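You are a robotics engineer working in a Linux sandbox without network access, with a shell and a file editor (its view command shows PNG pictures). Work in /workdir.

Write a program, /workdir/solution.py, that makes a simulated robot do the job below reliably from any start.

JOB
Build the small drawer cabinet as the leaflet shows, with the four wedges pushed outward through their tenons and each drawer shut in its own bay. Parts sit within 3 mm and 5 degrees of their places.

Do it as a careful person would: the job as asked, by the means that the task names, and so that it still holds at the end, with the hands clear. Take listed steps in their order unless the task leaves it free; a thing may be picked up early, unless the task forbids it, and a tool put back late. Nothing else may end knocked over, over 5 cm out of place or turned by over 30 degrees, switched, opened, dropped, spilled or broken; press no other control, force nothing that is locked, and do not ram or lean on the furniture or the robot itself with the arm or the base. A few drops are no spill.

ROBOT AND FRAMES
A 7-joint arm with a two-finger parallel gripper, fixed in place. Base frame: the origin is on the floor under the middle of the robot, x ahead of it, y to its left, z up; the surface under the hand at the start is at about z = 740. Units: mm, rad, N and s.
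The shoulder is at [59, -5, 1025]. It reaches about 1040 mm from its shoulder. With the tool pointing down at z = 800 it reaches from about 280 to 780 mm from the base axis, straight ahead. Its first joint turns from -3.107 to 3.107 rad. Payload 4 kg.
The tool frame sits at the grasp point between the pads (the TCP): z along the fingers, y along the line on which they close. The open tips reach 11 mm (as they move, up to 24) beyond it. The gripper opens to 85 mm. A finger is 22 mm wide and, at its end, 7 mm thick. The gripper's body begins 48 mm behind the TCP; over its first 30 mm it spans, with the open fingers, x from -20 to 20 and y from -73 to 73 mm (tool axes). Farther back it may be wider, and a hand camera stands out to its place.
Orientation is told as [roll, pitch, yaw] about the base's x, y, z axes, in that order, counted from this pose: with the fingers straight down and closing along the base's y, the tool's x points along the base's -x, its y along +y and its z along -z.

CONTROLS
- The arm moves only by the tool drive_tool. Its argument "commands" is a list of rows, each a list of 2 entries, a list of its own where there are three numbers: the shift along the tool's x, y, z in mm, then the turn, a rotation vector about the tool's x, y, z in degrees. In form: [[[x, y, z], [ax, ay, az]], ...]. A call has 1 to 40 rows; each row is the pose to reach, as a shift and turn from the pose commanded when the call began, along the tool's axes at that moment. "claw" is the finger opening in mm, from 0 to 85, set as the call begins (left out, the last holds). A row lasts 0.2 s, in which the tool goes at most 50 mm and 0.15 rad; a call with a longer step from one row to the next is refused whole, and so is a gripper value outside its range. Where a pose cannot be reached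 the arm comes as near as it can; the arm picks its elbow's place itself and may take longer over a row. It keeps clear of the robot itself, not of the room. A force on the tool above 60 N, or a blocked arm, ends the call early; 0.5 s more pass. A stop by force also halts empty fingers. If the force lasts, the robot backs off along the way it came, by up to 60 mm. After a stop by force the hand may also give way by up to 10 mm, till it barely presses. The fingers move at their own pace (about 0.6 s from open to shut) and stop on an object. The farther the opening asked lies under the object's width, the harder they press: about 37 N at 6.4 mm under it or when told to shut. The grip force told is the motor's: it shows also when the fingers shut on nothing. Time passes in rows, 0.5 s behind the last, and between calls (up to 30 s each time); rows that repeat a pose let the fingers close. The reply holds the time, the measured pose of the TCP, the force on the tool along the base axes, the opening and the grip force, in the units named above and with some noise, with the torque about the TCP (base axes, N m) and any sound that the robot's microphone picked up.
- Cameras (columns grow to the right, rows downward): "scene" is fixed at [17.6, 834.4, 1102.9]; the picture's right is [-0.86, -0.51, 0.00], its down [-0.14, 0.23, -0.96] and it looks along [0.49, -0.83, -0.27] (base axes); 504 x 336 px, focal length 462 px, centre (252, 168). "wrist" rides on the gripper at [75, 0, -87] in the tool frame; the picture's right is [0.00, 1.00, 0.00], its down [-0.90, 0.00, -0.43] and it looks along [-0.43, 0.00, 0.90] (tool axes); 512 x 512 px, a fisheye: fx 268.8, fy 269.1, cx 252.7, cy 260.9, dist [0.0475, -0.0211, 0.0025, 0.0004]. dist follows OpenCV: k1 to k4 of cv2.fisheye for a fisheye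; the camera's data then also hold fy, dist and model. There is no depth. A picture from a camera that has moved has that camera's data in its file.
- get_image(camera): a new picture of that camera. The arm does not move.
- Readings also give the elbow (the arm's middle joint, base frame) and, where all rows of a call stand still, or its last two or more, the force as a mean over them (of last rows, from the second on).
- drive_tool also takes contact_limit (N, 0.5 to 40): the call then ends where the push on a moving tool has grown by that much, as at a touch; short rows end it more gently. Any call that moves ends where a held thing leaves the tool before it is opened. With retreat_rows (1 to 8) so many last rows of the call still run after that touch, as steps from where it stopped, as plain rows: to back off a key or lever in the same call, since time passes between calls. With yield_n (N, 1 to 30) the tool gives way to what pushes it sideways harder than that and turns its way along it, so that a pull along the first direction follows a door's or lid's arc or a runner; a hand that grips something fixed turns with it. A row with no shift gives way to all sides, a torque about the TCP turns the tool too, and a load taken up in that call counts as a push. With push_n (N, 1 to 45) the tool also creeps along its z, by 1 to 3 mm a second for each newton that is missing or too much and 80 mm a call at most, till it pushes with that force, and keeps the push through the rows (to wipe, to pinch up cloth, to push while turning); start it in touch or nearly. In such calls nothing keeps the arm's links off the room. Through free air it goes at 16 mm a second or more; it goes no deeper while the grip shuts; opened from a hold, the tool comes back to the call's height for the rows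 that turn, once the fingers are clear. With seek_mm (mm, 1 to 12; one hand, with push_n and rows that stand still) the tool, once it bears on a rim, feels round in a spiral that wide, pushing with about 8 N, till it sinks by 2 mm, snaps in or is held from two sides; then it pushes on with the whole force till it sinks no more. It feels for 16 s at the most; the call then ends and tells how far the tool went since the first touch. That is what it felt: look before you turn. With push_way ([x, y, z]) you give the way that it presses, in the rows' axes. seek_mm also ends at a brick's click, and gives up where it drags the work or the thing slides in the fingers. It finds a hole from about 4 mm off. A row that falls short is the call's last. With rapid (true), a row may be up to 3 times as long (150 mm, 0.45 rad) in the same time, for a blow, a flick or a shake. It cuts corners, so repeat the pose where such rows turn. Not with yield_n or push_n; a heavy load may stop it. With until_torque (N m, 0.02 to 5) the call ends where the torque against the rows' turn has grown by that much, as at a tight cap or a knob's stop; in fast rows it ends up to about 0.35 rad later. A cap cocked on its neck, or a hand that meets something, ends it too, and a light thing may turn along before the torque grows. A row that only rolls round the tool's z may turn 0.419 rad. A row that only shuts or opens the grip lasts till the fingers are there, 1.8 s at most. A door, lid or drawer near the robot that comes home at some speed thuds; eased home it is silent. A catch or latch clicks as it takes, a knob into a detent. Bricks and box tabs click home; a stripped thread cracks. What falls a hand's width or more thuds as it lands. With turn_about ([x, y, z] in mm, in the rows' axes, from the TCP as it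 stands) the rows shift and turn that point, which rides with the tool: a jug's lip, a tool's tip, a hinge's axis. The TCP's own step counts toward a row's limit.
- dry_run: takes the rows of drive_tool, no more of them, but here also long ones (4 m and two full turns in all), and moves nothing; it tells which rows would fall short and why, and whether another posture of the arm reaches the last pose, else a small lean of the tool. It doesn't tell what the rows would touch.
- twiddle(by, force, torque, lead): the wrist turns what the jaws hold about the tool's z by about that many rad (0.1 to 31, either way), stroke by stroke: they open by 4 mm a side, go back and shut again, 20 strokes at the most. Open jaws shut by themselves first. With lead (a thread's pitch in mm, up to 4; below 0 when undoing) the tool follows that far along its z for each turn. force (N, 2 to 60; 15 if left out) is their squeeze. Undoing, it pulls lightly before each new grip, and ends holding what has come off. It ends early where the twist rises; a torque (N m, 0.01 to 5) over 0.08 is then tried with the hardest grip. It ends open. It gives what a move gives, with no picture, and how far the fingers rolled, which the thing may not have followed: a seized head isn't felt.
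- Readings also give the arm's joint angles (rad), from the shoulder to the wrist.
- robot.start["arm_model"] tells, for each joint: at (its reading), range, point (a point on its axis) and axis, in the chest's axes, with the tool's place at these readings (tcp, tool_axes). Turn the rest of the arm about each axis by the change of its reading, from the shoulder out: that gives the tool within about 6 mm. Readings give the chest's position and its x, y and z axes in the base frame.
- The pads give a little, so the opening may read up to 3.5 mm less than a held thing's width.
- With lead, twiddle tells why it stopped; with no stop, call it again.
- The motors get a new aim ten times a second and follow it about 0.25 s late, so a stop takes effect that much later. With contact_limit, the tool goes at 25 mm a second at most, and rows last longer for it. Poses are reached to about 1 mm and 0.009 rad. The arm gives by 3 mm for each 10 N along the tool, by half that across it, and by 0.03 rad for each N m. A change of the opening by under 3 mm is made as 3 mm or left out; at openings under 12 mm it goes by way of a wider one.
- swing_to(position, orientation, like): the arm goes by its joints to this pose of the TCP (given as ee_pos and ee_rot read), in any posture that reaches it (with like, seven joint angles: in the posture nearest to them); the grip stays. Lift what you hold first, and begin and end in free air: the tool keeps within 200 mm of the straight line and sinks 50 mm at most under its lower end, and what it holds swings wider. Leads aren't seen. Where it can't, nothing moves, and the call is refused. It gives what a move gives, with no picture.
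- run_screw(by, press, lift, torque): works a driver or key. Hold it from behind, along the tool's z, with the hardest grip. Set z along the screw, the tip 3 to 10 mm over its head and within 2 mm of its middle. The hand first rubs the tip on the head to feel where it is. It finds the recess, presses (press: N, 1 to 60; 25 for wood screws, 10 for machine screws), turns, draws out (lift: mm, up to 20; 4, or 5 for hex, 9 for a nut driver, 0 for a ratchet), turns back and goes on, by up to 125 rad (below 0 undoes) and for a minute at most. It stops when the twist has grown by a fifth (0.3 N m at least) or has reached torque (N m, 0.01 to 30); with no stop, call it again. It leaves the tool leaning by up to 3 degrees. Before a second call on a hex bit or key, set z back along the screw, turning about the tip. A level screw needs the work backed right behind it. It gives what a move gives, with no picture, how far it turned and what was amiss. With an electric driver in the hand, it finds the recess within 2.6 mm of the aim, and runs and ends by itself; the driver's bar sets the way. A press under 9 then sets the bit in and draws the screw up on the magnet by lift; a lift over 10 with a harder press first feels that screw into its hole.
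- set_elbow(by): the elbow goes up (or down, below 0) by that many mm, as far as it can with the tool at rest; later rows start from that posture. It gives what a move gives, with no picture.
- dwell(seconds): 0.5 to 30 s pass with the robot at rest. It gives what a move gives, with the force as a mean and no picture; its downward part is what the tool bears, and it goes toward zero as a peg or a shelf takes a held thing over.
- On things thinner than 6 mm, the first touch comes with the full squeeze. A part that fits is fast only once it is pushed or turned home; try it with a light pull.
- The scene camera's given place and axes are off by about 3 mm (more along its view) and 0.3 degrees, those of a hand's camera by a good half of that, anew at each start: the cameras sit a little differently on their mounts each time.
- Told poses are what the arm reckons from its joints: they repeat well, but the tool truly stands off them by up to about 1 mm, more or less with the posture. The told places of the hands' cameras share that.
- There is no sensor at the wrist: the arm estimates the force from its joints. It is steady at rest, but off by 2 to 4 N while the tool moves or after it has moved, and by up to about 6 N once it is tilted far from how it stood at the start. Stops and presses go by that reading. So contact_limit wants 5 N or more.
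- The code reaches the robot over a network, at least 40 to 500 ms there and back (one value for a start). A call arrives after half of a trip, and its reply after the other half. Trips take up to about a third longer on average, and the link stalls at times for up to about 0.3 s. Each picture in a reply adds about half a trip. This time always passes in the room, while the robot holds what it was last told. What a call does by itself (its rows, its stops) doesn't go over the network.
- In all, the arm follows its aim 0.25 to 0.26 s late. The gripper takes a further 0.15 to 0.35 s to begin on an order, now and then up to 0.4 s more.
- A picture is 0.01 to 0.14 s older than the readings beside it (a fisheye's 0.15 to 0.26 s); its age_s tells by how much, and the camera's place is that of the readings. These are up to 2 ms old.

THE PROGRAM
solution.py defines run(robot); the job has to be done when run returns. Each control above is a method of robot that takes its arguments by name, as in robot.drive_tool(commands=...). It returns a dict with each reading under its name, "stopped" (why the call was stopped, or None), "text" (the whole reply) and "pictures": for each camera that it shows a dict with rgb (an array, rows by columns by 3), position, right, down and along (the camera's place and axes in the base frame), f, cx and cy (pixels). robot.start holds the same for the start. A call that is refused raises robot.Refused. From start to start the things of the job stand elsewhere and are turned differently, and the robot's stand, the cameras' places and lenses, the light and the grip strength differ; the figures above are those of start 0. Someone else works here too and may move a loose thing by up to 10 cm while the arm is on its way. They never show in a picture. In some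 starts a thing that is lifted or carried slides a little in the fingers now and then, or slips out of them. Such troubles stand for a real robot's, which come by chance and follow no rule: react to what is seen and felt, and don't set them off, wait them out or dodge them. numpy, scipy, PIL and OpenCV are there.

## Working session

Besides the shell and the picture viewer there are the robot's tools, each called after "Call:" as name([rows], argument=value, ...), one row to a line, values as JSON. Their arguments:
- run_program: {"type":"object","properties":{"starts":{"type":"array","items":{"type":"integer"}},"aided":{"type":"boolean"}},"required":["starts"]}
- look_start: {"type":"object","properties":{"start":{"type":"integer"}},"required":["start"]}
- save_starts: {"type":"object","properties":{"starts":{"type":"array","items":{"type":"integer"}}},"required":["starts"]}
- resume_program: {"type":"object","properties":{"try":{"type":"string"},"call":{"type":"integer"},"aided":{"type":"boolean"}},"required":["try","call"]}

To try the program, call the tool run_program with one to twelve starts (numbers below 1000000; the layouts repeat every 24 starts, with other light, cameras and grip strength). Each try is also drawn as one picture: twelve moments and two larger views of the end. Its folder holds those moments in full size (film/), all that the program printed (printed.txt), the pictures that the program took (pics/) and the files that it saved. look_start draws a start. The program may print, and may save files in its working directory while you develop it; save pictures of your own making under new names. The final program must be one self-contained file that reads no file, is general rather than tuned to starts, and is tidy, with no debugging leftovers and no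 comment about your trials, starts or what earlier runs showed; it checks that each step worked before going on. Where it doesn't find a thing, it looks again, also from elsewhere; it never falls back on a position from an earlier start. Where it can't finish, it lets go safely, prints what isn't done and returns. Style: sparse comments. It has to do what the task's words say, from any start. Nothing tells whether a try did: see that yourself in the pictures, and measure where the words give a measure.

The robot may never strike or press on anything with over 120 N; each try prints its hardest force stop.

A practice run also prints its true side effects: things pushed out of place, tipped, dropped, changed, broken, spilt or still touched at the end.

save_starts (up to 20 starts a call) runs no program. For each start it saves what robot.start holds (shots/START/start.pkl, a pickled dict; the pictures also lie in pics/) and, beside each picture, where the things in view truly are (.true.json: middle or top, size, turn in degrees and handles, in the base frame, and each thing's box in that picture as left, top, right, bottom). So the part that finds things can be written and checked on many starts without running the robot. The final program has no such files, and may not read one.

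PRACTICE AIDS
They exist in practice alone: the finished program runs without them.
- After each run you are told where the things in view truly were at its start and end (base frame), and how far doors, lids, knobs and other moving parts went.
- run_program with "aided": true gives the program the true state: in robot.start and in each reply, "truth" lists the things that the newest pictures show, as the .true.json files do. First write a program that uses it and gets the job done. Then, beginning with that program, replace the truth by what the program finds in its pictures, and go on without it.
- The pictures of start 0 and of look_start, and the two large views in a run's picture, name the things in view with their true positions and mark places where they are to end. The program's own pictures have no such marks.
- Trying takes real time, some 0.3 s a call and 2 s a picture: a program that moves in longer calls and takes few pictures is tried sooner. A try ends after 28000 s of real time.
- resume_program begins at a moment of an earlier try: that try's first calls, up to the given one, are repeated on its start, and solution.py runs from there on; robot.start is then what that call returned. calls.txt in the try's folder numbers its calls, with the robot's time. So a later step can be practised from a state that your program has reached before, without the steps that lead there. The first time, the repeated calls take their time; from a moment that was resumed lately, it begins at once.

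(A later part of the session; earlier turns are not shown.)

```bash
cd /workdir && cat src/g_job*
```

```text
# ---------------------------------------------------------------- the job

# how far a part that was let go may lie from its seat: along and about its own axes
LEEWAY = {'divider': ((2, 6, 7), (7, 1.5, 1.5)), 'back': ((1.5, 1.5, 12), (1, 1, 0.5)),
          'top': ((1.5, 1.5, 10), (4, 3, 0.5))}

Fitted = namedtuple('Fitted', 'thing grip turn')


class Builder(Worker):
    def __init__(self, robot):
        super().__init__(robot)
        self.done, self.fitted, self.seat, self.plan = 0, {}, SEATS[0], None
        self.site, self.view, self.sight, self.agrees = None, None, 0.0, True

    def seat_for(self, thing):
        return [seat for seat in (*SEATS, self.seat) if seat.kind == thing.kind][-1]

    def fetch(self, thing, site):
        """Lays a thing where it is in no one's way and can be taken to its seat, or a step nearer to that."""
        spot = self.layout.spot(thing, self.seat_for(thing), site)
        if not spot:
            raise Trouble(f'there is no way to move the {thing.kind} on')
        T, grip = spot
        note('fetch', thing.kind, pose(inv(self.layout.room) @ thing.T), pose(inv(self.layout.room) @ T), tool_state(thing.T @ grip.T), grip.width)  # dbg
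        self.carry(thing, grip, T)

    def clear_away(self, things, site):
        for thing in things:
            self.inspect(thing)
            self.fetch(thing, site)

    def place_plinth(self):
        layout, plinth = self.layout, self.layout.cabinet
        self.update()
        self.inspect(plinth)
        if not layout.fallen(plinth) and layout.site_price(plinth.T) < 14:
            return
        _, site, grip = layout.site()
        if grip is None:
            raise Trouble('there is no good place for the plinth')
        note('site', pose(inv(layout.room) @ site))  # dbg
        crowd = layout.crowd(moved_balls(site, plinth.shape.balls()), 9, plinth)
        if crowd:
            self.clear_away(crowd, site)
            self.inspect(plinth)
        self.carry(plinth, grip, site)
        self.inspect(plinth)
        if layout.fallen(plinth):
            raise Trouble('the plinth does not lie flat')

    def lay_out(self):
        """Fetches the loose parts that the cabinet would hem in later."""
        layout, site = self.layout, self.layout.cabinet.T
        self.update()
        for thing in [t for t in layout.things if not t.racked and t is not layout.cabinet]:
            seat = self.seat_for(thing)
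            if seat is not self.seat and not layout.picks(thing, layout.later(thing, site, seat)):
                if layout.spot(thing, seat, site):
                    self.clear_away([thing], site)

    def choose(self, seat):
        """The thing for a seat, looked at from near by, with the grip and the turn to put it in with."""
        layout, site = self.layout, self.layout.cabinet.T
        loose = [t for t in layout.things if not t.racked and t is not layout.cabinet]
        crowd = layout.crowd(layout.way_in(site, seat), 6, layout.cabinet) + [t for t in loose if layout.fallen(t)]
        queue = [t for t in crowd if t.kind == seat.kind] or layout.queue(seat.kind, site)
        thing = min(queue, key=lambda t: (layout.cheapest(t.T, site, seat, layout.solids(t)) == np.inf,
                                          not layout.picks(t, layout.solids(t))))
        self.clear_away([t for t in dict.fromkeys(crowd) if t is not thing], site)
        for _ in range(6):
            self.inspect(thing)
            plans = layout.plans(thing.T, site, seat, layout.solids(thing))
            if plans:
                return Fitted(thing, *plans[0][1:])
            T = thing.T if thing.racked else None
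            if not thing.racked and layout.cheapest(None, site, seat, layout.solids(thing)) < np.inf:
                self.fetch(thing, site)
                continue
            blockers = [t for t in loose if t is not thing
                        and layout.cheapest(T, site, seat, layout.solids(thing, t)) < np.inf]
            if not blockers and layout.cheapest(T, site, seat, layout.solids(thing, *loose)) < np.inf:
                blockers = sorted((t for t in loose if t is not thing),
                                  key=lambda t: np.linalg.norm(t.centre - (site @ seat.T if T is None else T)[:3, 3]))
            if blockers:
                self.clear_away(blockers[:1], site)
            else:
                self.fetch(thing, site)
        raise Trouble(f'the {seat.name} is out of reach')

    def see_cabinet(self, view):
        """Measures the cabinet in a close picture. Tells whether it is about where it was."""
        cabinet = self.layout.cabinet
        cover = self.layout.cover(cabinet)
        fit = Fit([view], cabinet.shape, cabinet.T, spread(0.9, 0.9, 0.3, 0, 0, 0.25), cover, (0, 0, 0), False)
        wide = Fit([view], cabinet.shape, cabinet.T, spread(13, 13, 0.3, 0, 0, 4), cover, (0, 0, 0))
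        note('cabinet', round(fit.score, 2), round(wide.score, 2), fit.count, pose(inv(cabinet.T) @ fit.T)[[0, 1, 2, 5]], pose(inv(cabinet.T) @ wide.T)[[0, 1, 5]], versus(cabinet, fit.T))  # dbg
        if fit.count < 60:
            return True
        near = np.less(apart(cabinet.T, wide.T), (3.5, 1.2)).all()
        if near and wide.count > 200 and wide.score > max(0.55, fit.score + 0.1):
            fit, cabinet.T = wide, level(wide.T, cabinet.T)
        if fit.score < max(0.3, 0.7 * wide.score):
            return False
        self.site = fit.T
        return True

    def overlook(self, thing, earlier=(), side=(0, -0.6, 0.8)):
        """Measures the cabinet from the front and above, looking at one of its parts."""
        cabinet = self.layout.cabinet
        view = self.watch(thing, 250, earlier, side=cabinet.T[:3, :3] @ side)
        cover = self.layout.cover(cabinet)
        fit = Fit([view], cabinet.shape, cabinet.T, spread(10, 10, 0, 0, 0, 3), cover, (0, 0, 0))
        note('overlook', round(fit.score, 2), fit.count, pose(inv(cabinet.T) @ fit.T)[[0, 1, 5]], versus(cabinet, fit.T))  # dbg
        if fit.score < (0.31 if np.less(apart(cabinet.T, fit.T), (2.5, 0.8)).all() else 0.4):
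            starts = [cabinet.T @ frame((x, y, 0), yaw) for x, y, yaw in grid(*[span(-100, 100, 40)] * 2, (-14, 0, 14))]
            fit = max((Fit([view], cabinet.shape, T, spread(22, 22, 0, 0, 0, 8), cover, (0, 0, 0)) for T in starts),
                      key=lambda fit: fit.score * (fit.count > 100))
            if fit.score < 0.4:
                raise Trouble('the cabinet is not where it was')
        cabinet.T = self.site = fit.T
        self.review(view, thing, self.held, cabinet)
        return view

    def measure(self):
        """Looks at the held part and the cabinet."""
        self.check_grip()
        self.view = self.arm.look()
        self.sight = self.see_held(self.view)
        self.agrees = self.see_cabinet(self.view)

    def tool_for(self, T):
        """The tool's pose with the held part at a pose in the plinth's frame."""
        return self.site @ T @ frame(yaw=self.plan.turn) @ inv(self.hold)

    def square_wedge(self, seat):
        """Lays the held wedge on the top and grips it afresh, so that it lies flat."""
        arm = self.arm
        low = self.tool_for(shifted(seat.T, seat.ready))
        arm.move(shifted(low, 12 * Z), 12)
        arm.drive(line(arm.aim, low, 3) + [low], contact_limit=7.0)
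        self.check_grip()
        T = arm.tool @ self.hold
        arm.claw(release_opening(self.grip))
        T = level(T, self.site @ seat.T)
        arm.drive([T @ self.grip.T] * 2)
        arm.claw(0)
        self.hold = self.gripped = shifted(inv(self.grip.T), (inv(arm.tool) @ T @ self.grip.T)[:3, 3] * (1, 0, 1))

    def push(self, seat, poses, step, limit):
        """Takes the held part through poses in the plinth's frame. Returns how far it stays short of the last."""
        arm = self.arm
        lean = (arm.tool - arm.aim)[:3, :3] @ self.hold[:3, 3]
        stops = [arm.aim] + [shifted(self.tool_for(T), -lean) for T in poses]
        rows = [T for A, B in zip(stops, stops[1:]) for T in line(A, B, step)]
        through = arm.drive(rows + rows[-1:], contact_limit=limit)
        self.measure()
        missing = (poses[-1] - inv(self.site) @ self.held.T)[:3, 3]
        note('pushed', through, 'F', arm.force, 'missing', missing, 'lean', lean, versus(self.held))  # dbg
        return missing @ seat.way

    def enter(self, seat, offset, trust):
        """One go at the seat, from where the part waits. Tells whether it went in."""
        arm, poses = self.arm, [shifted(T, offset) for T in entry_poses(seat)]
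        self.measure()
        if not (self.agrees or trust):
            return False
        if seat.kind == 'wedge':
            self.square_wedge(seat)
        arm.move(self.tool_for(poses[0]), 14)
        self.measure()
        if self.has_slid(self.view):
            note('SLID')  # dbg
            self.droop = 15.0
            raise Trouble(f'the {seat.name} has slid in the fingers')
        if not (self.agrees or trust):
            return False
        arm.move(self.tool_for(poses[0]), 8)
        note('ready', seat.name, pose(inv(self.tool_for(poses[0])) @ arm.tool), 'F', arm.force)  # dbg
        sight, trust = self.sight, trust or seat.way[2]
        if poses[1:]:
            short = self.push(seat, poses[1:], 2.0, 9.0)
            if seat.kind == 'back' and self.sight < 0.6 * sight:
                self.droop = 15.0
                raise Trouble('the back has turned in the fingers')
            if short > 3 or not (self.agrees or trust):
                return False
        short = self.push(seat, [shifted(seat.T, seat.free + 1.2 * seat.way)], 4.5 if poses[1:] else 2.0, 12.0)
        if seat.kind == 'divider' and short > 11:
            self.droop = short + 8
            raise Trouble(f'the {seat.name} hangs too low in the fingers')
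        return short < (9 if seat.kind in EDGE_ON else 3) and (self.agrees or trust)

    def back_out(self, seat):
        """Draws the hand back along the way in, to where the part waits."""
        arm, axes = self.arm, self.site[:3, :3]
        offset = (inv(self.site) @ arm.tool @ self.hold - seat.T)[:3, 3]
        depth = (offset - seat.ready) @ seat.way
        if depth > 0.5:
            arm.move(shifted(arm.aim, -axes @ seat.way * depth), 6)
        if np.linalg.norm(offset - seat.wait) > 6:
            arm.move(shifted(arm.aim, axes @ (seat.wait - seat.ready)), 14)

    def put_in(self, seat):
        """Tries the held part in its seat, a little to each side where it doesn't go in at once."""
        cabinet, across, trust = self.layout.cabinet, np.cross(seat.way, Y if seat.kind == 'wedge' else X), False
        for a, b in [(0, 0), (0, 0), (0, 0), (1, 1), (-1, -1), (1, -1), (-1, 1)][:3 if seat.kind in EDGE_ON else 7]:
            self.site = cabinet.T
            then = [self.tool_for(T) for T in (entry_poses(seat)[0], shifted(seat.T, seat.free + seat.way))]
            self.go(self.tool_for(shifted(seat.T, seat.wait)), then)
            try:
                if self.enter(seat, 0.9 * (a * across + b * np.cross(across, seat.way)), trust):
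                    return self.release(seat)
            except Trouble:
                if self.gripping():
                    self.back_out(seat)
                    self.arm.move(shifted(self.arm.aim, Z * self.droop), 12)
                raise
            note('MISS', self.agrees)  # dbg
            self.back_out(seat)
            if not (self.agrees and seat.way[2]):
                before = cabinet.T
                self.overlook(cabinet)
                trust = not self.agrees and apart(before, cabinet.T, seat.T[:3, 3])[0] < 2.5
        raise Trouble(f'the {seat.name} does not go in')

    def release(self, seat):
        ways = {'shelf': (0, -14, 44), 'back': (0, 0, 72), **dict.fromkeys(DRAWERS, (0, -40, 30))}
        way = ways.get(seat.kind, Z * max(self.grip.away[2], 45))
        self.fitted[seat.index], self.held.racked = self.plan, False
        self.let_go(self.site[:3, :3] @ way)

    def shut(self, thing, seat):
        """Pushes a drawer or a shelf home with the fingertips."""
        layout, arm = self.layout, self.arm
        site = layout.cabinet.T
        out = min(0.0, (inv(site) @ thing.T)[1, 3] - seat.T[1, 3])
        for grip in layout.pushers(site, seat, layout.solids(thing)):
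            start, end = (site @ seat.T @ shifted(grip.T, Y * y) for y in (out - 24, 0.8))
            if self.reach(start, [end], grip.width):
                note('shut', tool_state(grip.T), grip.width, out)  # dbg
                arm.drive(line(arm.aim, end, 4) + [end], contact_limit=14.0)
                arm.move(shifted(end, -35 * site[:3, 1]), 12)
                thing.T = site @ seat.T
                return
        raise Trouble(f'the {seat.name} cannot be pushed home')

    def is_seated(self, seat):
        """Looks whether a part sits in its place. One that two pictures show elsewhere gets that pose."""
        (thing, _, turn), views, along = self.fitted[seat.index], [], np.abs(seat.way @ seat.T[:3, :3])
        side = (-0.55 if seat.T[0, 3] > 0 else 0.55, -0.4, 0.75) if seat.kind == 'divider' else (0, -0.6, 0.8)
        shifts, turns = LEEWAY.get(seat.kind, (1.5 + 9 * along, (1, 1, 1)))
        for _ in range(2):
            views.append(self.overlook(thing, views, side))
            site, cover = self.layout.cabinet.T, self.layout.cover(thing)
            home = site @ seat.T @ frame(yaw=turn)
            fit = Fit(views[-1:], thing.shape, home, spread(1, 1, 1, 0.7, 0.7, 0.7), cover, coarse=False)
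            loose = Fit(views[-1:], thing.shape, shifted(home, -5 * site[:3, :3] @ seat.way),
                        spread(*shifts, *turns), cover)
            note('seated', seat.name, round(fit.score, 2), round(loose.score, 2), fit.count, pose(inv(home) @ fit.T), pose(inv(home) @ loose.T), versus(thing, home))  # dbg
            if fit.score > 0.33 and (loose.score < fit.score + 0.12 or np.less(apart(home, loose.T), 2.2).all()):
                thing.T = home
                return True
        if loose.score < 0.36:
            thing.lost = True
            raise Trouble(f'the {seat.name} has left its place')
        thing.T = loose.T
        return False

    def secure(self, seat):
        """Sees to it that a part which was put in sits in its place."""
        thing, grip, _ = self.plan = self.fitted[seat.index]
        for _ in range(4):
            out = apart(thing.T, self.layout.cabinet.T @ seat.T)[0]
            if out < 12 and self.is_seated(seat):
                return
            note('REDO' if out < 12 else 'open')  # dbg
            if seat.kind in PUSHED:
                self.shut(thing, seat)
            else:
                self.take(thing, grip._replace(opening=release_opening(grip)), squared=True)
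                del self.fitted[seat.index]
                self.back_out(seat)
                self.put_in(seat)
        raise Trouble(f'the {seat.name} does not sit in its place')

    def build(self, seat):
        layout, self.seat = self.layout, seat
        if seat.index not in self.fitted:
            self.lay_out()
            thing, grip, turn = self.plan = self.choose(seat)
            note('==', seat.name, tool_state(thing.T @ grip.T), grip.opening, turn)  # dbg
            self.take(thing, grip)
            self.lift()
            self.put_in(seat)
        self.secure(seat)
        layout.things.remove(self.plan.thing)
        self.done = len(self.fitted)
        layout.cabinet.shape = STAGES[self.done]

    def recheck(self, seat):
        """Looks again at a part that may have crept out since it was put in."""
        layout, (thing, _, turn) = self.layout, self.fitted[seat.index]
        thing.T = seat_pose(layout.cabinet.T, seat, turn, 0 * Z)
        layout.things.append(thing)
        layout.cabinet.shape = assembly(other for other in SEATS if other is not seat)
        self.insist(self.build, seat)

    def slots(self, thing):
        """The free places in the rack that a part fits in, and places on its way into the seat."""
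        poses, seat = super().slots(thing), self.seat
        if self.plan and self.plan.thing is thing:
            poses += [seat_pose(self.layout.cabinet.T, seat, self.plan.turn, -seat.way * depth)
                      for depth in span(0, -seat.ready @ seat.way - 4, 7)[:1 if seat.way[2] else None]]
        return poses

    def in_rack(self, thing, T):
        return lean_of(T) < 10 and any(apart(T, slot)[0] < 25 for slot in super().slots(thing))

    def put_back(self):
        """Gets the held part out of the hand, onto the table or into the rack."""
        thing, layout = self.held, self.layout
        thing.T = self.arm.tool @ self.hold
        spot = thing.kind in ('divider', 'wedge', *PUSHED) and layout.spot(thing, self.seat_for(thing), layout.cabinet.T, self.grip)
        if not (spot and self.set_down(spot[0])):
            self.set_down(thing.origin)
        thing.racked = self.in_rack(thing, thing.T)

    def recover(self):
        """After a step that failed: gets the hand empty, and finds out where things are."""
        if self.gripping():
            self.put_back()
        elif self.held:
            self.held.T, self.held.lost = self.arm.tool @ self.hold, True
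            self.unwind()
            self.held = None
        thing = self.plan and self.plan.thing
        if thing and thing.lost:
            self.inspect(thing)
            self.fitted.pop(self.seat.index, None)
            if thing.racked and not self.in_rack(thing, thing.T):
                self.fitted[self.seat.index], thing.racked = self.plan, False
        self.update()
        if self.layout.cabinet.shape is not SHAPES['plinth'] or not self.layout.fallen(self.layout.cabinet):
            self.overlook(self.layout.cabinet)

    def insist(self, step, *args):
        for attempt in range(8):
            try:
                if attempt and step != self.survey:
                    self.recover()
                return step(*args)
            except (Trouble, self.arm.robot.Refused) as trouble:
                note('TROUBLE', trouble, [l.split()[-1] for l in traceback.format_exc().splitlines() if l.startswith('  File')][1:])  # dbg
                reason = str(trouble)
        raise Failure(reason)

    def prepare(self):
        if resumed(self): return  # dbg
        self.calibrate()
        self.insist(self.survey)
        experiment(self)  # dbg
        self.insist(self.place_plinth)

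    def work(self):
        self.prepare()
        while self.done < len(SEATS):
            if checkpoint(self): return  # dbg
            self.insist(self.build, SEATS[self.done])
        if checkpoint(self): return  # dbg
        for seat in SEATS:
            if seat.kind in ('wedge', *PUSHED):
                self.recheck(seat)

    def withdraw(self):
        """Leaves nothing in the hand, and the hand clear of everything."""
        with contextlib.suppress(Trouble, self.arm.robot.Refused):
            if self.gripping():
                self.put_back()
        with contextlib.suppress(Trouble, self.arm.robot.Refused):
            if self.gripping():
                self.set_down(self.held.origin)
        self.unwind()


def run(robot):
    builder = Builder(robot)
    try:
        builder.work()
    except (Failure, Trouble, robot.Refused) as reason:
        note('FAILED', reason)  # dbg
        print(f'Stopped: {reason}. Not done:', ', '.join(seat.name for seat in SEATS[builder.done:]) or 'the last check')
    builder.withdraw()
```

```bash
cd /workdir && cat src/e_plan.py
```

```text
# ---------------------------------------------------------------- grips and seats

# the tool's pose in the part's frame, the offset from which the open fingers come, and the part's axis that is up
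Grip = namedtuple('Grip', 'T away width opening cost up', defaults=[Z])


def grip_options(kind, base, headings, width, openings, options, rest=np.eye(4)):
    """Each option: offset towards the camera's side, height of the fingertips, tilt in degrees and cost."""
    grips, height = [], apply(rest, SHAPES[kind].corners)[:, 2].max()
    for heading, (offset, low, tilt, cost), (k, opening) in itertools.product(headings, options, enumerate(openings)):
        h, t, reach = np.radians(heading), np.radians(tilt), tip_reach(width)
        ahead = np.array([np.cos(h), np.sin(h), 0])
        at = (*base, low + reach * np.cos(t) + 11 * abs(np.sin(t))) + ahead * (offset - (reach - 8) * np.sin(t))
        away = Z * max(40.0, height - low + 14)
        if kind == 'back' and tilt < 0:
            away = ahead * (130 - offset) + 8 * Z
        grips.append(Grip(inv(rest) @ tool_pose(*at, h, t), away, width, opening, cost + 0.6 * k, rest[2, :3]))
    return grips


def tilted(offset, low, tilts, cost=0.0):
    return [(offset, low, tilt, cost + abs(tilt) / 25) for tilt in tilts]


LENGTHWISE, CROSSWISE = (0, 180), (90, -90)
CARRY_ONLY = 10.0


def side_grips(inward):
    return [grip for heading, cost in ((inward, 0), (inward + 180, 1.5))
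            for grip in grip_options('left side', (0, 0), [heading], 66, (80,), tilted(0, 155, (0, 12, -10), cost))]


def fallen_grips(kind, which, point, axis, width, low, tilts, cost=CARRY_ONLY):
    """Grips along an axis of a part that lies in one of its other rests."""
    grips = []
    for rest in (RESTS[kind][k] for k in which):
        x, y, _ = rest[:3, :3] @ axis
        headings = np.degrees(np.arctan2(y, x)) + np.array(CROSSWISE)
        grips += grip_options(kind, apply(rest, point)[:2], headings, width, [min(85, width + 14)],
                              tilted(0, low, tilts, cost), rest)
    return grips


DRAWER_GRIPS = [grip for base, headings, width, openings, options in (
    ((0, -26), (-90,), 58, (74, 68), [(0, 9, -24, 0), (0, 9, -32, 0.6), (-2, 9, -18, 0.6)]),
    ((0, -26), (90,), 58, (74, 68), [(0, 9, 48, 1.5), (0, 9, 58, 2)]),
    ((0, 0), CROSSWISE, 58, (74, 68), tilted(0, 14, (0, 20, 40, 55), 2)),
    ((-27, 0), CROSSWISE, 4, (18,), tilted(0, 20, (0, 25, 50), 4)),
    ((27, 0), CROSSWISE, 4, (18,), tilted(0, 20, (0, 25, 50), 4)),
    ((0, -36), LENGTHWISE, 6, (18,), tilted(0, 27, (0, 25, 50), 4)))
    for grip in grip_options(DRAWERS[0], base, headings, width, openings, options)]
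GRIPS = {
    'plinth': grip_options('plinth', (0, -2.5), CROSSWISE, 59.2, (62.2,), [(0, 18.3, 0, 0)]),
    'left side': side_grips(0), 'right side': side_grips(180),
    'back': grip_options('back', (0, 0), LENGTHWISE, 6, (22,),
                         [(45, 94, 0, 0.6), (25, 95, -15, 0), (18, 96, -24, 0.5), (12, 96, -30, 1)]),
    'divider': grip_options('divider', (0, 0), CROSSWISE, 9, (22,),
                            [(0, 19, 0, 0), (0, 19, -15, 0.7), (-16, 18, 33, 1), (-20, 18, 27, 1.3),
                             (-16, 18, 45, 2), (-8, 22, 18, 1), (-8, 23, 33, 1.6), (20, 19, 0, 0.8), (-20, 19, 0, 1),
                             (14, 19, -15, 1)]),
    'shelf': grip_options('shelf', (0, -36), LENGTHWISE, 6, (20,), tilted(-12, 10.5, (0,)) + tilted(0, 10.5, (15, 30, 45))),
    'top': (grip_options('top', (0, 0), LENGTHWISE, 12, (28,), tilted(0, 16, (0, 15, 30, 45)))
            + grip_options('top', (0, 0), CROSSWISE, 66, (80,), tilted(0, 15, (0, 20, 35, 45, 55, 62), 1))),
    'wedge': (grip_options('wedge', (0, -16), [90], 10, (24, 18), tilted(0, 2, (0, 12, -12, 25, 33, 40, 52)))
              + grip_options('wedge', (0, -16), [-90], 10, (24, 18), tilted(0, 2, (0, 12, 25, 33, 40, 52), CARRY_ONLY))
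              + grip_options('wedge', (0, 0), LENGTHWISE, 48, (62,), tilted(0, 2, (0, 25, 40, 52, 62), CARRY_ONLY + 2))),
    **dict.fromkeys(DRAWERS, DRAWER_GRIPS)}
ROLLS = (0, 25, 46, 55, 65, -27, -36, -44)
for kinds, *how in ((('left side', 'right side'), (0, 1), (0, 0, 170), Y, 66, 1.5, (55, 63, 70), 2),
                    (('left side', 'right side'), (0, 1), (0, 0, 170), Y, 66, 1.5, (0, 25, -25)),
                    (('divider',), (1,), (0, 0, 24.5), Y, 72, 1.5, ROLLS),
                    (('divider',), (1,), (0, 0, 24.5), Z, 49, 1.5, (0, 25, 50)),
                    (('divider',), (2,), (0, 0, 24.5), X, 9, 26, ROLLS),
                    (('wedge',), (1, 2), (0, 0, 7), Y, 48, 1.5, (0, 25, 58, 65, 72)),
                    (('wedge',), (1, 2), (0, -10, 7), Z, 14, 1.5, (0, 25, 50)),
                    (('wedge',), (3,), (0, 0, 6), Y, 48, 1.5, (0, 25, 58, 65, 72)),
                    (('wedge',), (3,), (0, -16, 6), X, 10, 1.5, (0, 25, 50)),
                    (DRAWERS, (1, 2), (0, 0, 20), Y, 78, 37, ROLLS),
                    (DRAWERS, (3,), (0, 0, 20), X, 58, 32, ROLLS),
                    (DRAWERS, (4,), (0, 0, 20), X, 58, 12, ROLLS)):
    GRIPS.update({kind: GRIPS[kind] + fallen_grips(kind, *how) for kind in kinds})


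def grips_for(kind, T):
    """The grips for a part that lies like this, the cheapest first."""
    return sorted((grip for grip in GRIPS[kind] if lean_of(T, grip.up) < 48), key=lambda grip: grip.cost)


def hand_at(T, grip, offset):
    """The tool's pose for a grip, drawn off by an offset that counts as if the part stood upright."""
    G, way = T @ grip.T, apply(frame(yaw=yaw_of(T)), offset)
    return shifted(G, way - G[:3, 1] * (G[:3, 1] @ way))


def headroom(rest, grip):
    """How far over a rest a part that was taken lying otherwise has to be let go, for the hand to stay clear."""
    if lean_of(rest, grip.up) < 48:
        return 0.0
    balls = moved_balls(rest @ grip.T, gripper_balls(grip.width))
    return max(0.0, 2.5 - (balls[:, 2] - balls[:, 3]).min()) if abs((rest @ grip.T)[2, 1]) < 0.2 else np.inf


def pusher(gap, y, z, tilt, cost):
    """A way to push a drawer, with the fingertips' leading corner at y, z in the drawer's frame."""
    T = tool_pose(0, 0, 0, -np.pi / 2, np.radians(tilt))
    return Grip(shifted(T, (0, y, z) - apply(T, (-11, 0, tip_reach(gap)))), -62 * Y, gap, gap, cost)


PUSHERS = [pusher(26, -39, 18, -36, 0), pusher(26, -39, 16, -30, 0.3), pusher(26, -39, 20, -45, 0.6),
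           *[pusher(0, -55, 14, tilt, 1.5) for tilt in (-16, -22, -30)]]

# a part's pose in the plinth's frame, the turns that leave it the same, and offsets on its way in:
# where it waits, where it is lined up, and where it is let go
Seat = namedtuple('Seat', 'index name kind T turns wait ready free way')


def seats():
    def seat(name, kind, x, y, z, wait, ready, turns=(0,), yaw=0, free=(0, 0, 0)):
        way = unit(np.subtract(free, ready)).round()
        return Seat(0, name, kind, frame((x, y, 24 + z), yaw), turns, *np.array([wait, ready, free, way], float))

    steps = [seat(kind, kind, x, 0, 0, (0, 0, 34), (0, 0, 19)) for kind, x in (('right side', 105), ('left side', -105))]
    steps.append(seat('back', 'back', 0, 37, 0, (0, 12, 164), (0, -0.7, 159), LENGTHWISE))
    steps += [seat('bottom divider', 'divider', x, -2.5, -7, (0, -10, 22), (0, -0.3, 11), LENGTHWISE) for x in (34.5, -34.5)]
    for level, z in (('lower', 42), ('upper', 97)):
        steps.append(seat(level + ' shelf', 'shelf', 0, -6, z, (0, -98, 0), (0, -83, 0), free=(0, -0.8, 0)))
        steps.append(seat(level + ' divider', 'divider', 0, -2.5, z + 5, (0, -10, 30), (0, 0, 22), LENGTHWISE))
    steps.append(seat('top', 'top', 0, 0, 151.2, (0, -105, 56), (0, 0, 43), LENGTHWISE))
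    steps += [seat('wedge', 'wedge', 101 * k, y, 163.2, (-35 * k, 0, 34), (-34 * k, 0, 0), yaw=-90 * k)
              for y in (20, -20) for k in (1, -1)]
    steps += [seat(kind, kind, x, -5, 0, (0, -93, 8), (0, -84, 1), free=(0, -38, 0))
              for kind, x in zip(DRAWERS, (-69, 0, 69))]
    return [step._replace(index=k) for k, step in enumerate(steps)]


def entry_poses(seat):
    """From where a part is lined up to where it is guided. The back goes in one corner after the other."""
    if seat.kind == 'back':
        steps = (-2, -0.7, 159, 2), (-2, -0.7, 151, 2), (1.8, -0.5, 151, 2), (1.8, -0.5, 143.5, 2), (0, -0.2, 138, 0)
        return [seat.T @ frame(step[:3], rot=spin(Y * np.radians(step[3]))) for step in steps]
    depths = (0, 18) if (seat.free - seat.ready) @ seat.way > 25 else (0,)
    return [shifted(seat.T, seat.ready + depth * seat.way) for depth in depths]


def assembly(filled):
    return joined([(SHAPES['plinth'], frame())] + [(SHAPES[seat.kind], seat.T) for seat in filled])


SEATS = seats()
STAGES = [assembly(SEATS[:k]) for k in range(len(SEATS) + 1)]
PUSHED = ('shelf', *DRAWERS)


class Thing:
    def __init__(self, kind, T, shape=None, racked=False):
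        self.kind, self.shape, self.T = kind, shape or SHAPES[kind], T
        self.racked, self.origin, self.unsure, self.lost = racked, T, False, False

    def boxes(self):
        return [(self.T, box) for box in self.shape.boxes]

    @property
    def centre(self):
        return apply(self.T, self.shape.middle)


def release_opening(grip):
    return min(grip.opening, grip.width + 8)


def seat_pose(site, seat, turn, offset):
    return site @ shifted(seat.T @ frame(yaw=turn), offset)


class Layout:
    """What is known to stand where, and what the arm can do there. A price tells how awkward that is."""

    def __init__(self, chain):
        self.chain, self.things, self.cabinet, self.room, self.barred = chain, [], None, None, []
        self.walls, self.furniture = [(frame((0, 0, TABLE)), (-2000, 2000, -2000, 2000, -100, 270))], []

    def furnish(self, room):
        """The rack is fixed to the table, so it tells where the table's edges, the walls and the stores are."""
        self.room = room
        self.walls = [(room, box) for box in ((-2000, 2000, -2000, 2000, -100, 0), (860, 1000, -2000, 2000, 0, 1500),
                                              (-2000, 2000, 470, 600, 0, 1500))]
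        self.furniture = [(room, (-700, -280, -150, 130, 0, 45)), (room, (-700, -420, 170, 470, 0, 270))]
        self.furniture += [(room @ T, box) for kind, T in STANDS for box in SHAPES[kind].boxes]

    def cover(self, *without):
        return self.furniture + [box for thing in self.things if thing not in without for box in thing.boxes()]

    def solids(self, *without, extra=()):
        return Boxes(self.walls + self.cover(*without) + list(extra))

    def later(self, thing, site, seat):
        """The solids round a thing when its turn comes, with some room to spare round the cabinet."""
        stage = [(site, np.add(box, (-6, 6, -6, 6, 0, 0))) for box in STAGES[seat.index].boxes]
        return self.solids(thing, self.cabinet, extra=stage)

    def on_table(self, shape, T):
        corners = apply(inv(self.room) @ T, shape.corners)
        return (corners[:, :2] > (-270, -222)).all() and (corners[:, :2] < (840, 400)).all()

    def fallen(self, thing):
        """Whether a loose thing does not stand upright on the table."""
        return not thing.racked and (lean_of(thing.T) > 2 or abs(thing.T[2, 3] - self.room[2, 3]) > 2)

    def hazard(self, points):
        """How bad a fall from these points would be: worse from high up, and near the table's edge."""
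        _, y, height = np.moveaxis(apply(inv(self.room), points), -1, 0)
        return height / 150 + 4 * np.clip((0.4 * height - y - 200) / 80, 0, 1)

    def price(self, solids, poses, gap, least):
        slack = min(self.chain.slack(T) for T in poses)
        barred = sum(any(np.less(apart(T, B), (25, 6)).all() for T in poses[:2])
                     for B in self.barred if np.abs(B - poses[0]).max() < 200)
        if slack < 3 or barred > 1:
            return np.inf
        clearance = solids.clearance(np.vstack([moved_balls(T, gripper_balls(gap)) for T in poses]), least + 3)
        price = max(0, 30 - slack) / 15 + (least + 3 - clearance) / 3 + self.chain.strain(poses[0]) / 2 + 8 * barred
        return price if clearance >= least else np.inf

    def pick_price(self, T, grip, solids, least=1.0):
        poses = [hand_at(T, grip, offset) for offset in (25 * Z, *np.linspace(grip.away, 0 * Z, 4))]
        return self.price(solids, poses, grip.opening, least)

    def picks(self, thing, solids):
        """The grips that a thing can be carried by, each with its price."""
        picks = [(grip.cost % CARRY_ONLY / 2 + self.pick_price(thing.T, grip, solids), grip)
                 for grip in grips_for(thing.kind, thing.T)]
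        return [pick for pick in picks if pick[0] < np.inf]

    def seat_price(self, site, seat, turn, grip, solids):
        poses = [seat_pose(site, seat, turn, offset) @ grip.T
                 for offset in (seat.wait, *np.linspace(seat.ready, seat.free, 4))]
        price = self.price(solids, poses, grip.width, 0.8)
        return price + self.price(solids, poses[-1:], release_opening(grip), 0.3) / 2 if price < np.inf else price

    def pushers(self, site, seat, solids):
        """The ways to push a drawer or a shelf home, the cheapest first."""
        grips = [grip for grip in PUSHERS if grip.width or seat.kind in DRAWERS]
        prices = [grip.cost + self.price(solids, [site @ seat.T @ shifted(grip.T, offset)
                                                  for offset in np.linspace(grip.away, -3 * Y, 4)], grip.width, 0.8)
                  for grip in grips]
        return [grips[k] for k in np.argsort(prices) if prices[k] < np.inf]

    def plans(self, T, site, seat, solids, count=3, rest=np.eye(4)):
        """The cheapest ways to take a part from a pose (None: from anywhere, in a rest) straight to its seat."""
        plans = []
        if seat.kind in DRAWERS and not self.pushers(site, seat, solids):
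            return plans
        for grip in grips_for(seat.kind, rest if T is None else T):
            if grip.cost >= (plans[count - 1][0] if len(plans) >= count else np.inf) or grip.cost >= CARRY_ONLY:
                break
            price = grip.cost + (0 if T is None else self.pick_price(T, grip, solids))
            for turn in seat.turns if price < np.inf else ():
                total = price + self.seat_price(site, seat, turn, grip, solids)
                if total < np.inf:
                    plans = sorted(plans + [(total, grip, turn)], key=lambda plan: plan[0])
        return plans

    def cheapest(self, T, site, seat, solids):
        return min((plan[0] for plan in self.plans(T, site, seat, solids, 1)), default=np.inf)

    def queue(self, kind, site):
        """The things of a kind in the order of use: those that the growing cabinet would hem in come first."""
        return sorted((t for t in self.things if t.kind == kind),
                      key=lambda t: np.linalg.norm(t.centre - site[:3, 3]) + 1000 * t.racked)

    def way_in(self, site, seat):
        """The balls of a part on its way to the seat."""
        return np.vstack([moved_balls(seat_pose(site, seat, 0, offset), SHAPES[seat.kind].balls())
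                          for offset in (seat.wait, seat.ready)])

    def site_price(self, site):
        """How awkward the whole job is with the plinth here, if the loose parts were out of the way."""
        racked, total = [t for t in self.things if t.racked], 0.0
        for seat in SEATS[-3:] + SEATS[:-3]:
            stage, options = Thing('plinth', site, STAGES[seat.index]), []
            for part in [t for t in self.queue(seat.kind, site) if t in racked] or [None]:
                others = [box for t in racked if t is not part and seat.kind not in DRAWERS for box in t.boxes()]
                if Boxes(self.furniture + others).clearance(self.way_in(site, seat)) > 4:
                    solids = Boxes(self.walls + self.furniture + others + stage.boxes())
                    options += [(price, part) for price, _, _ in self.plans(part and part.T, site, seat, solids, 1)]
                if options:
                    break
            if not options:
                return np.inf
            total, racked = total + options[0][0], [t for t in racked if t is not options[0][1]]
        return total

    def crowd(self, balls, margin, *without):
        """The loose things that lie within a margin of the balls."""
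        return [t for t in self.things
                if not t.racked and t not in without and Boxes(t.boxes()).clearance(balls) < margin]

    def site(self):
        """The best place to move the plinth to, its price and the grip for it."""
        plinth, balls = self.cabinet, SHAPES['plinth'].balls()
        loose = [t for t in self.things if not t.racked]
        fixed, solids, here = Boxes(self.cover(*loose)), self.solids(*loose), inv(self.room) @ plinth.T
        small, large = (Boxes([box for t in loose if t is not plinth and (t.kind == 'wedge') == wedge
                               for box in t.boxes()]) for wedge in (True, False))
        grips = [grip for _, grip in self.picks(plinth, self.solids(plinth))]
        sites, best = [], (np.inf, None, None)
        for x, y, yaw in grid(span(-100, 125, 25), span(-100, 80, 20), span(-50, 50, 10)):
            site = self.room @ frame(here[:3, 3] + (x, y, 0), yaw)
            body = moved_balls(site, balls)
            if self.on_table(SHAPES['plinth'], site) and fixed.clearance(body, 12) >= 12:
                crowded = 3 * (small.clearance(body, 9) < 9) + 7 * (large.clearance(body, 9) < 9)
                sites.append((np.hypot(x, y) / 40 + abs(yaw) / 20 + crowded, site))
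        for effort, site in sorted(sites, key=lambda pair: pair[0]):
            if effort + 9 > best[0]:
                break
            carries = [(self.pick_price(site, grip, solids), grip) for grip in grips]
            price, grip = min(carries, key=lambda pair: pair[0], default=(np.inf, None))
            if price < np.inf:
                best = min(best, (effort + self.site_price(site), site, grip), key=lambda option: option[0])
        return best

    def spot(self, thing, seat, site, held=None):
        """A free place from where a thing can get on to its seat, as near upright as can be, and the grip for it."""
        stage = Thing('plinth', site, STAGES[seat.index])
        lane = [(site, (-135, 135, -165 if seat.kind in DRAWERS else -65, 65, 0, 30))]
        now, later = self.solids(thing), self.later(thing, site, seat)
        picks = [(0, held)] if held else self.picks(thing, now)
        for rest in sorted(RESTS[thing.kind], key=lambda rest: round(lean_of(rest) / 90)):
            better = [other for other in RESTS[thing.kind] if lean_of(other) < lean_of(rest) - 45]
            onward = [plan[1] for plan in self.plans(None, site, seat, Boxes(self.walls + stage.boxes()), 4, rest)]
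            onward += [grip for grip in grips_for(thing.kind, rest) if any(headroom(r, grip) < 10 for r in better)]
            carries = [(price, grip, headroom(rest, grip)) for price, grip in picks if headroom(rest, grip) < 10]
            if carries and onward and lean_of(rest) < lean_of(thing.T) + 45:
                T, grip = self.place(thing, rest, carries, onward, Boxes(self.cover(thing) + lane), now, later)
                if grip:
                    return T, grip
        return None

    def place(self, thing, rest, carries, onward, taken, now, later):
        places = apply(self.room, grid(span(-240, 810, 25), span(-195, 330, 25), [0]))
        efforts = np.array([np.linalg.norm(p - thing.T[:3, 3]) / 200 + abs(self.chain.polar(p)[0] - 560) / 120
                            for p in places]) + self.hazard(places + 100 * Z) / 2
        width = np.ptp(apply(rest, thing.shape.corners), axis=0)[:2].min()
        roomy = taken.distance(places + 10 * Z).min(0) > width / 2 + 16
        balls, best = thing.shape.balls(), (np.inf, None, None)
        least = min(price + drop / 3 for price, _, drop in carries) + min(grip.cost % CARRY_ONLY for grip in onward)
        for effort, place in sorted(zip(efforts[roomy], places[roomy].tolist()))[:400]:
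            if effort + least > best[0] - 1:
                break
            for yaw in range(0, 360, 30):
                T = frame(place, yaw_of(self.room) + yaw) @ rest
                gap = taken.clearance(moved_balls(T, balls))
                if gap < 14 or not self.on_table(thing.shape, T):
                    continue
                final = min(grip.cost % CARRY_ONLY + self.pick_price(T, grip, later) for grip in onward)
                for price, grip, drop in carries:
                    price += effort + final + drop / 3 + (30 - gap) / 12
                    if price < best[0]:
                        price += self.pick_price(shifted(T, Z * drop), grip, now)
                        best = min(best, (price, shifted(T, Z * drop), grip), key=lambda spot: spot[0])
        return best[1:]
```

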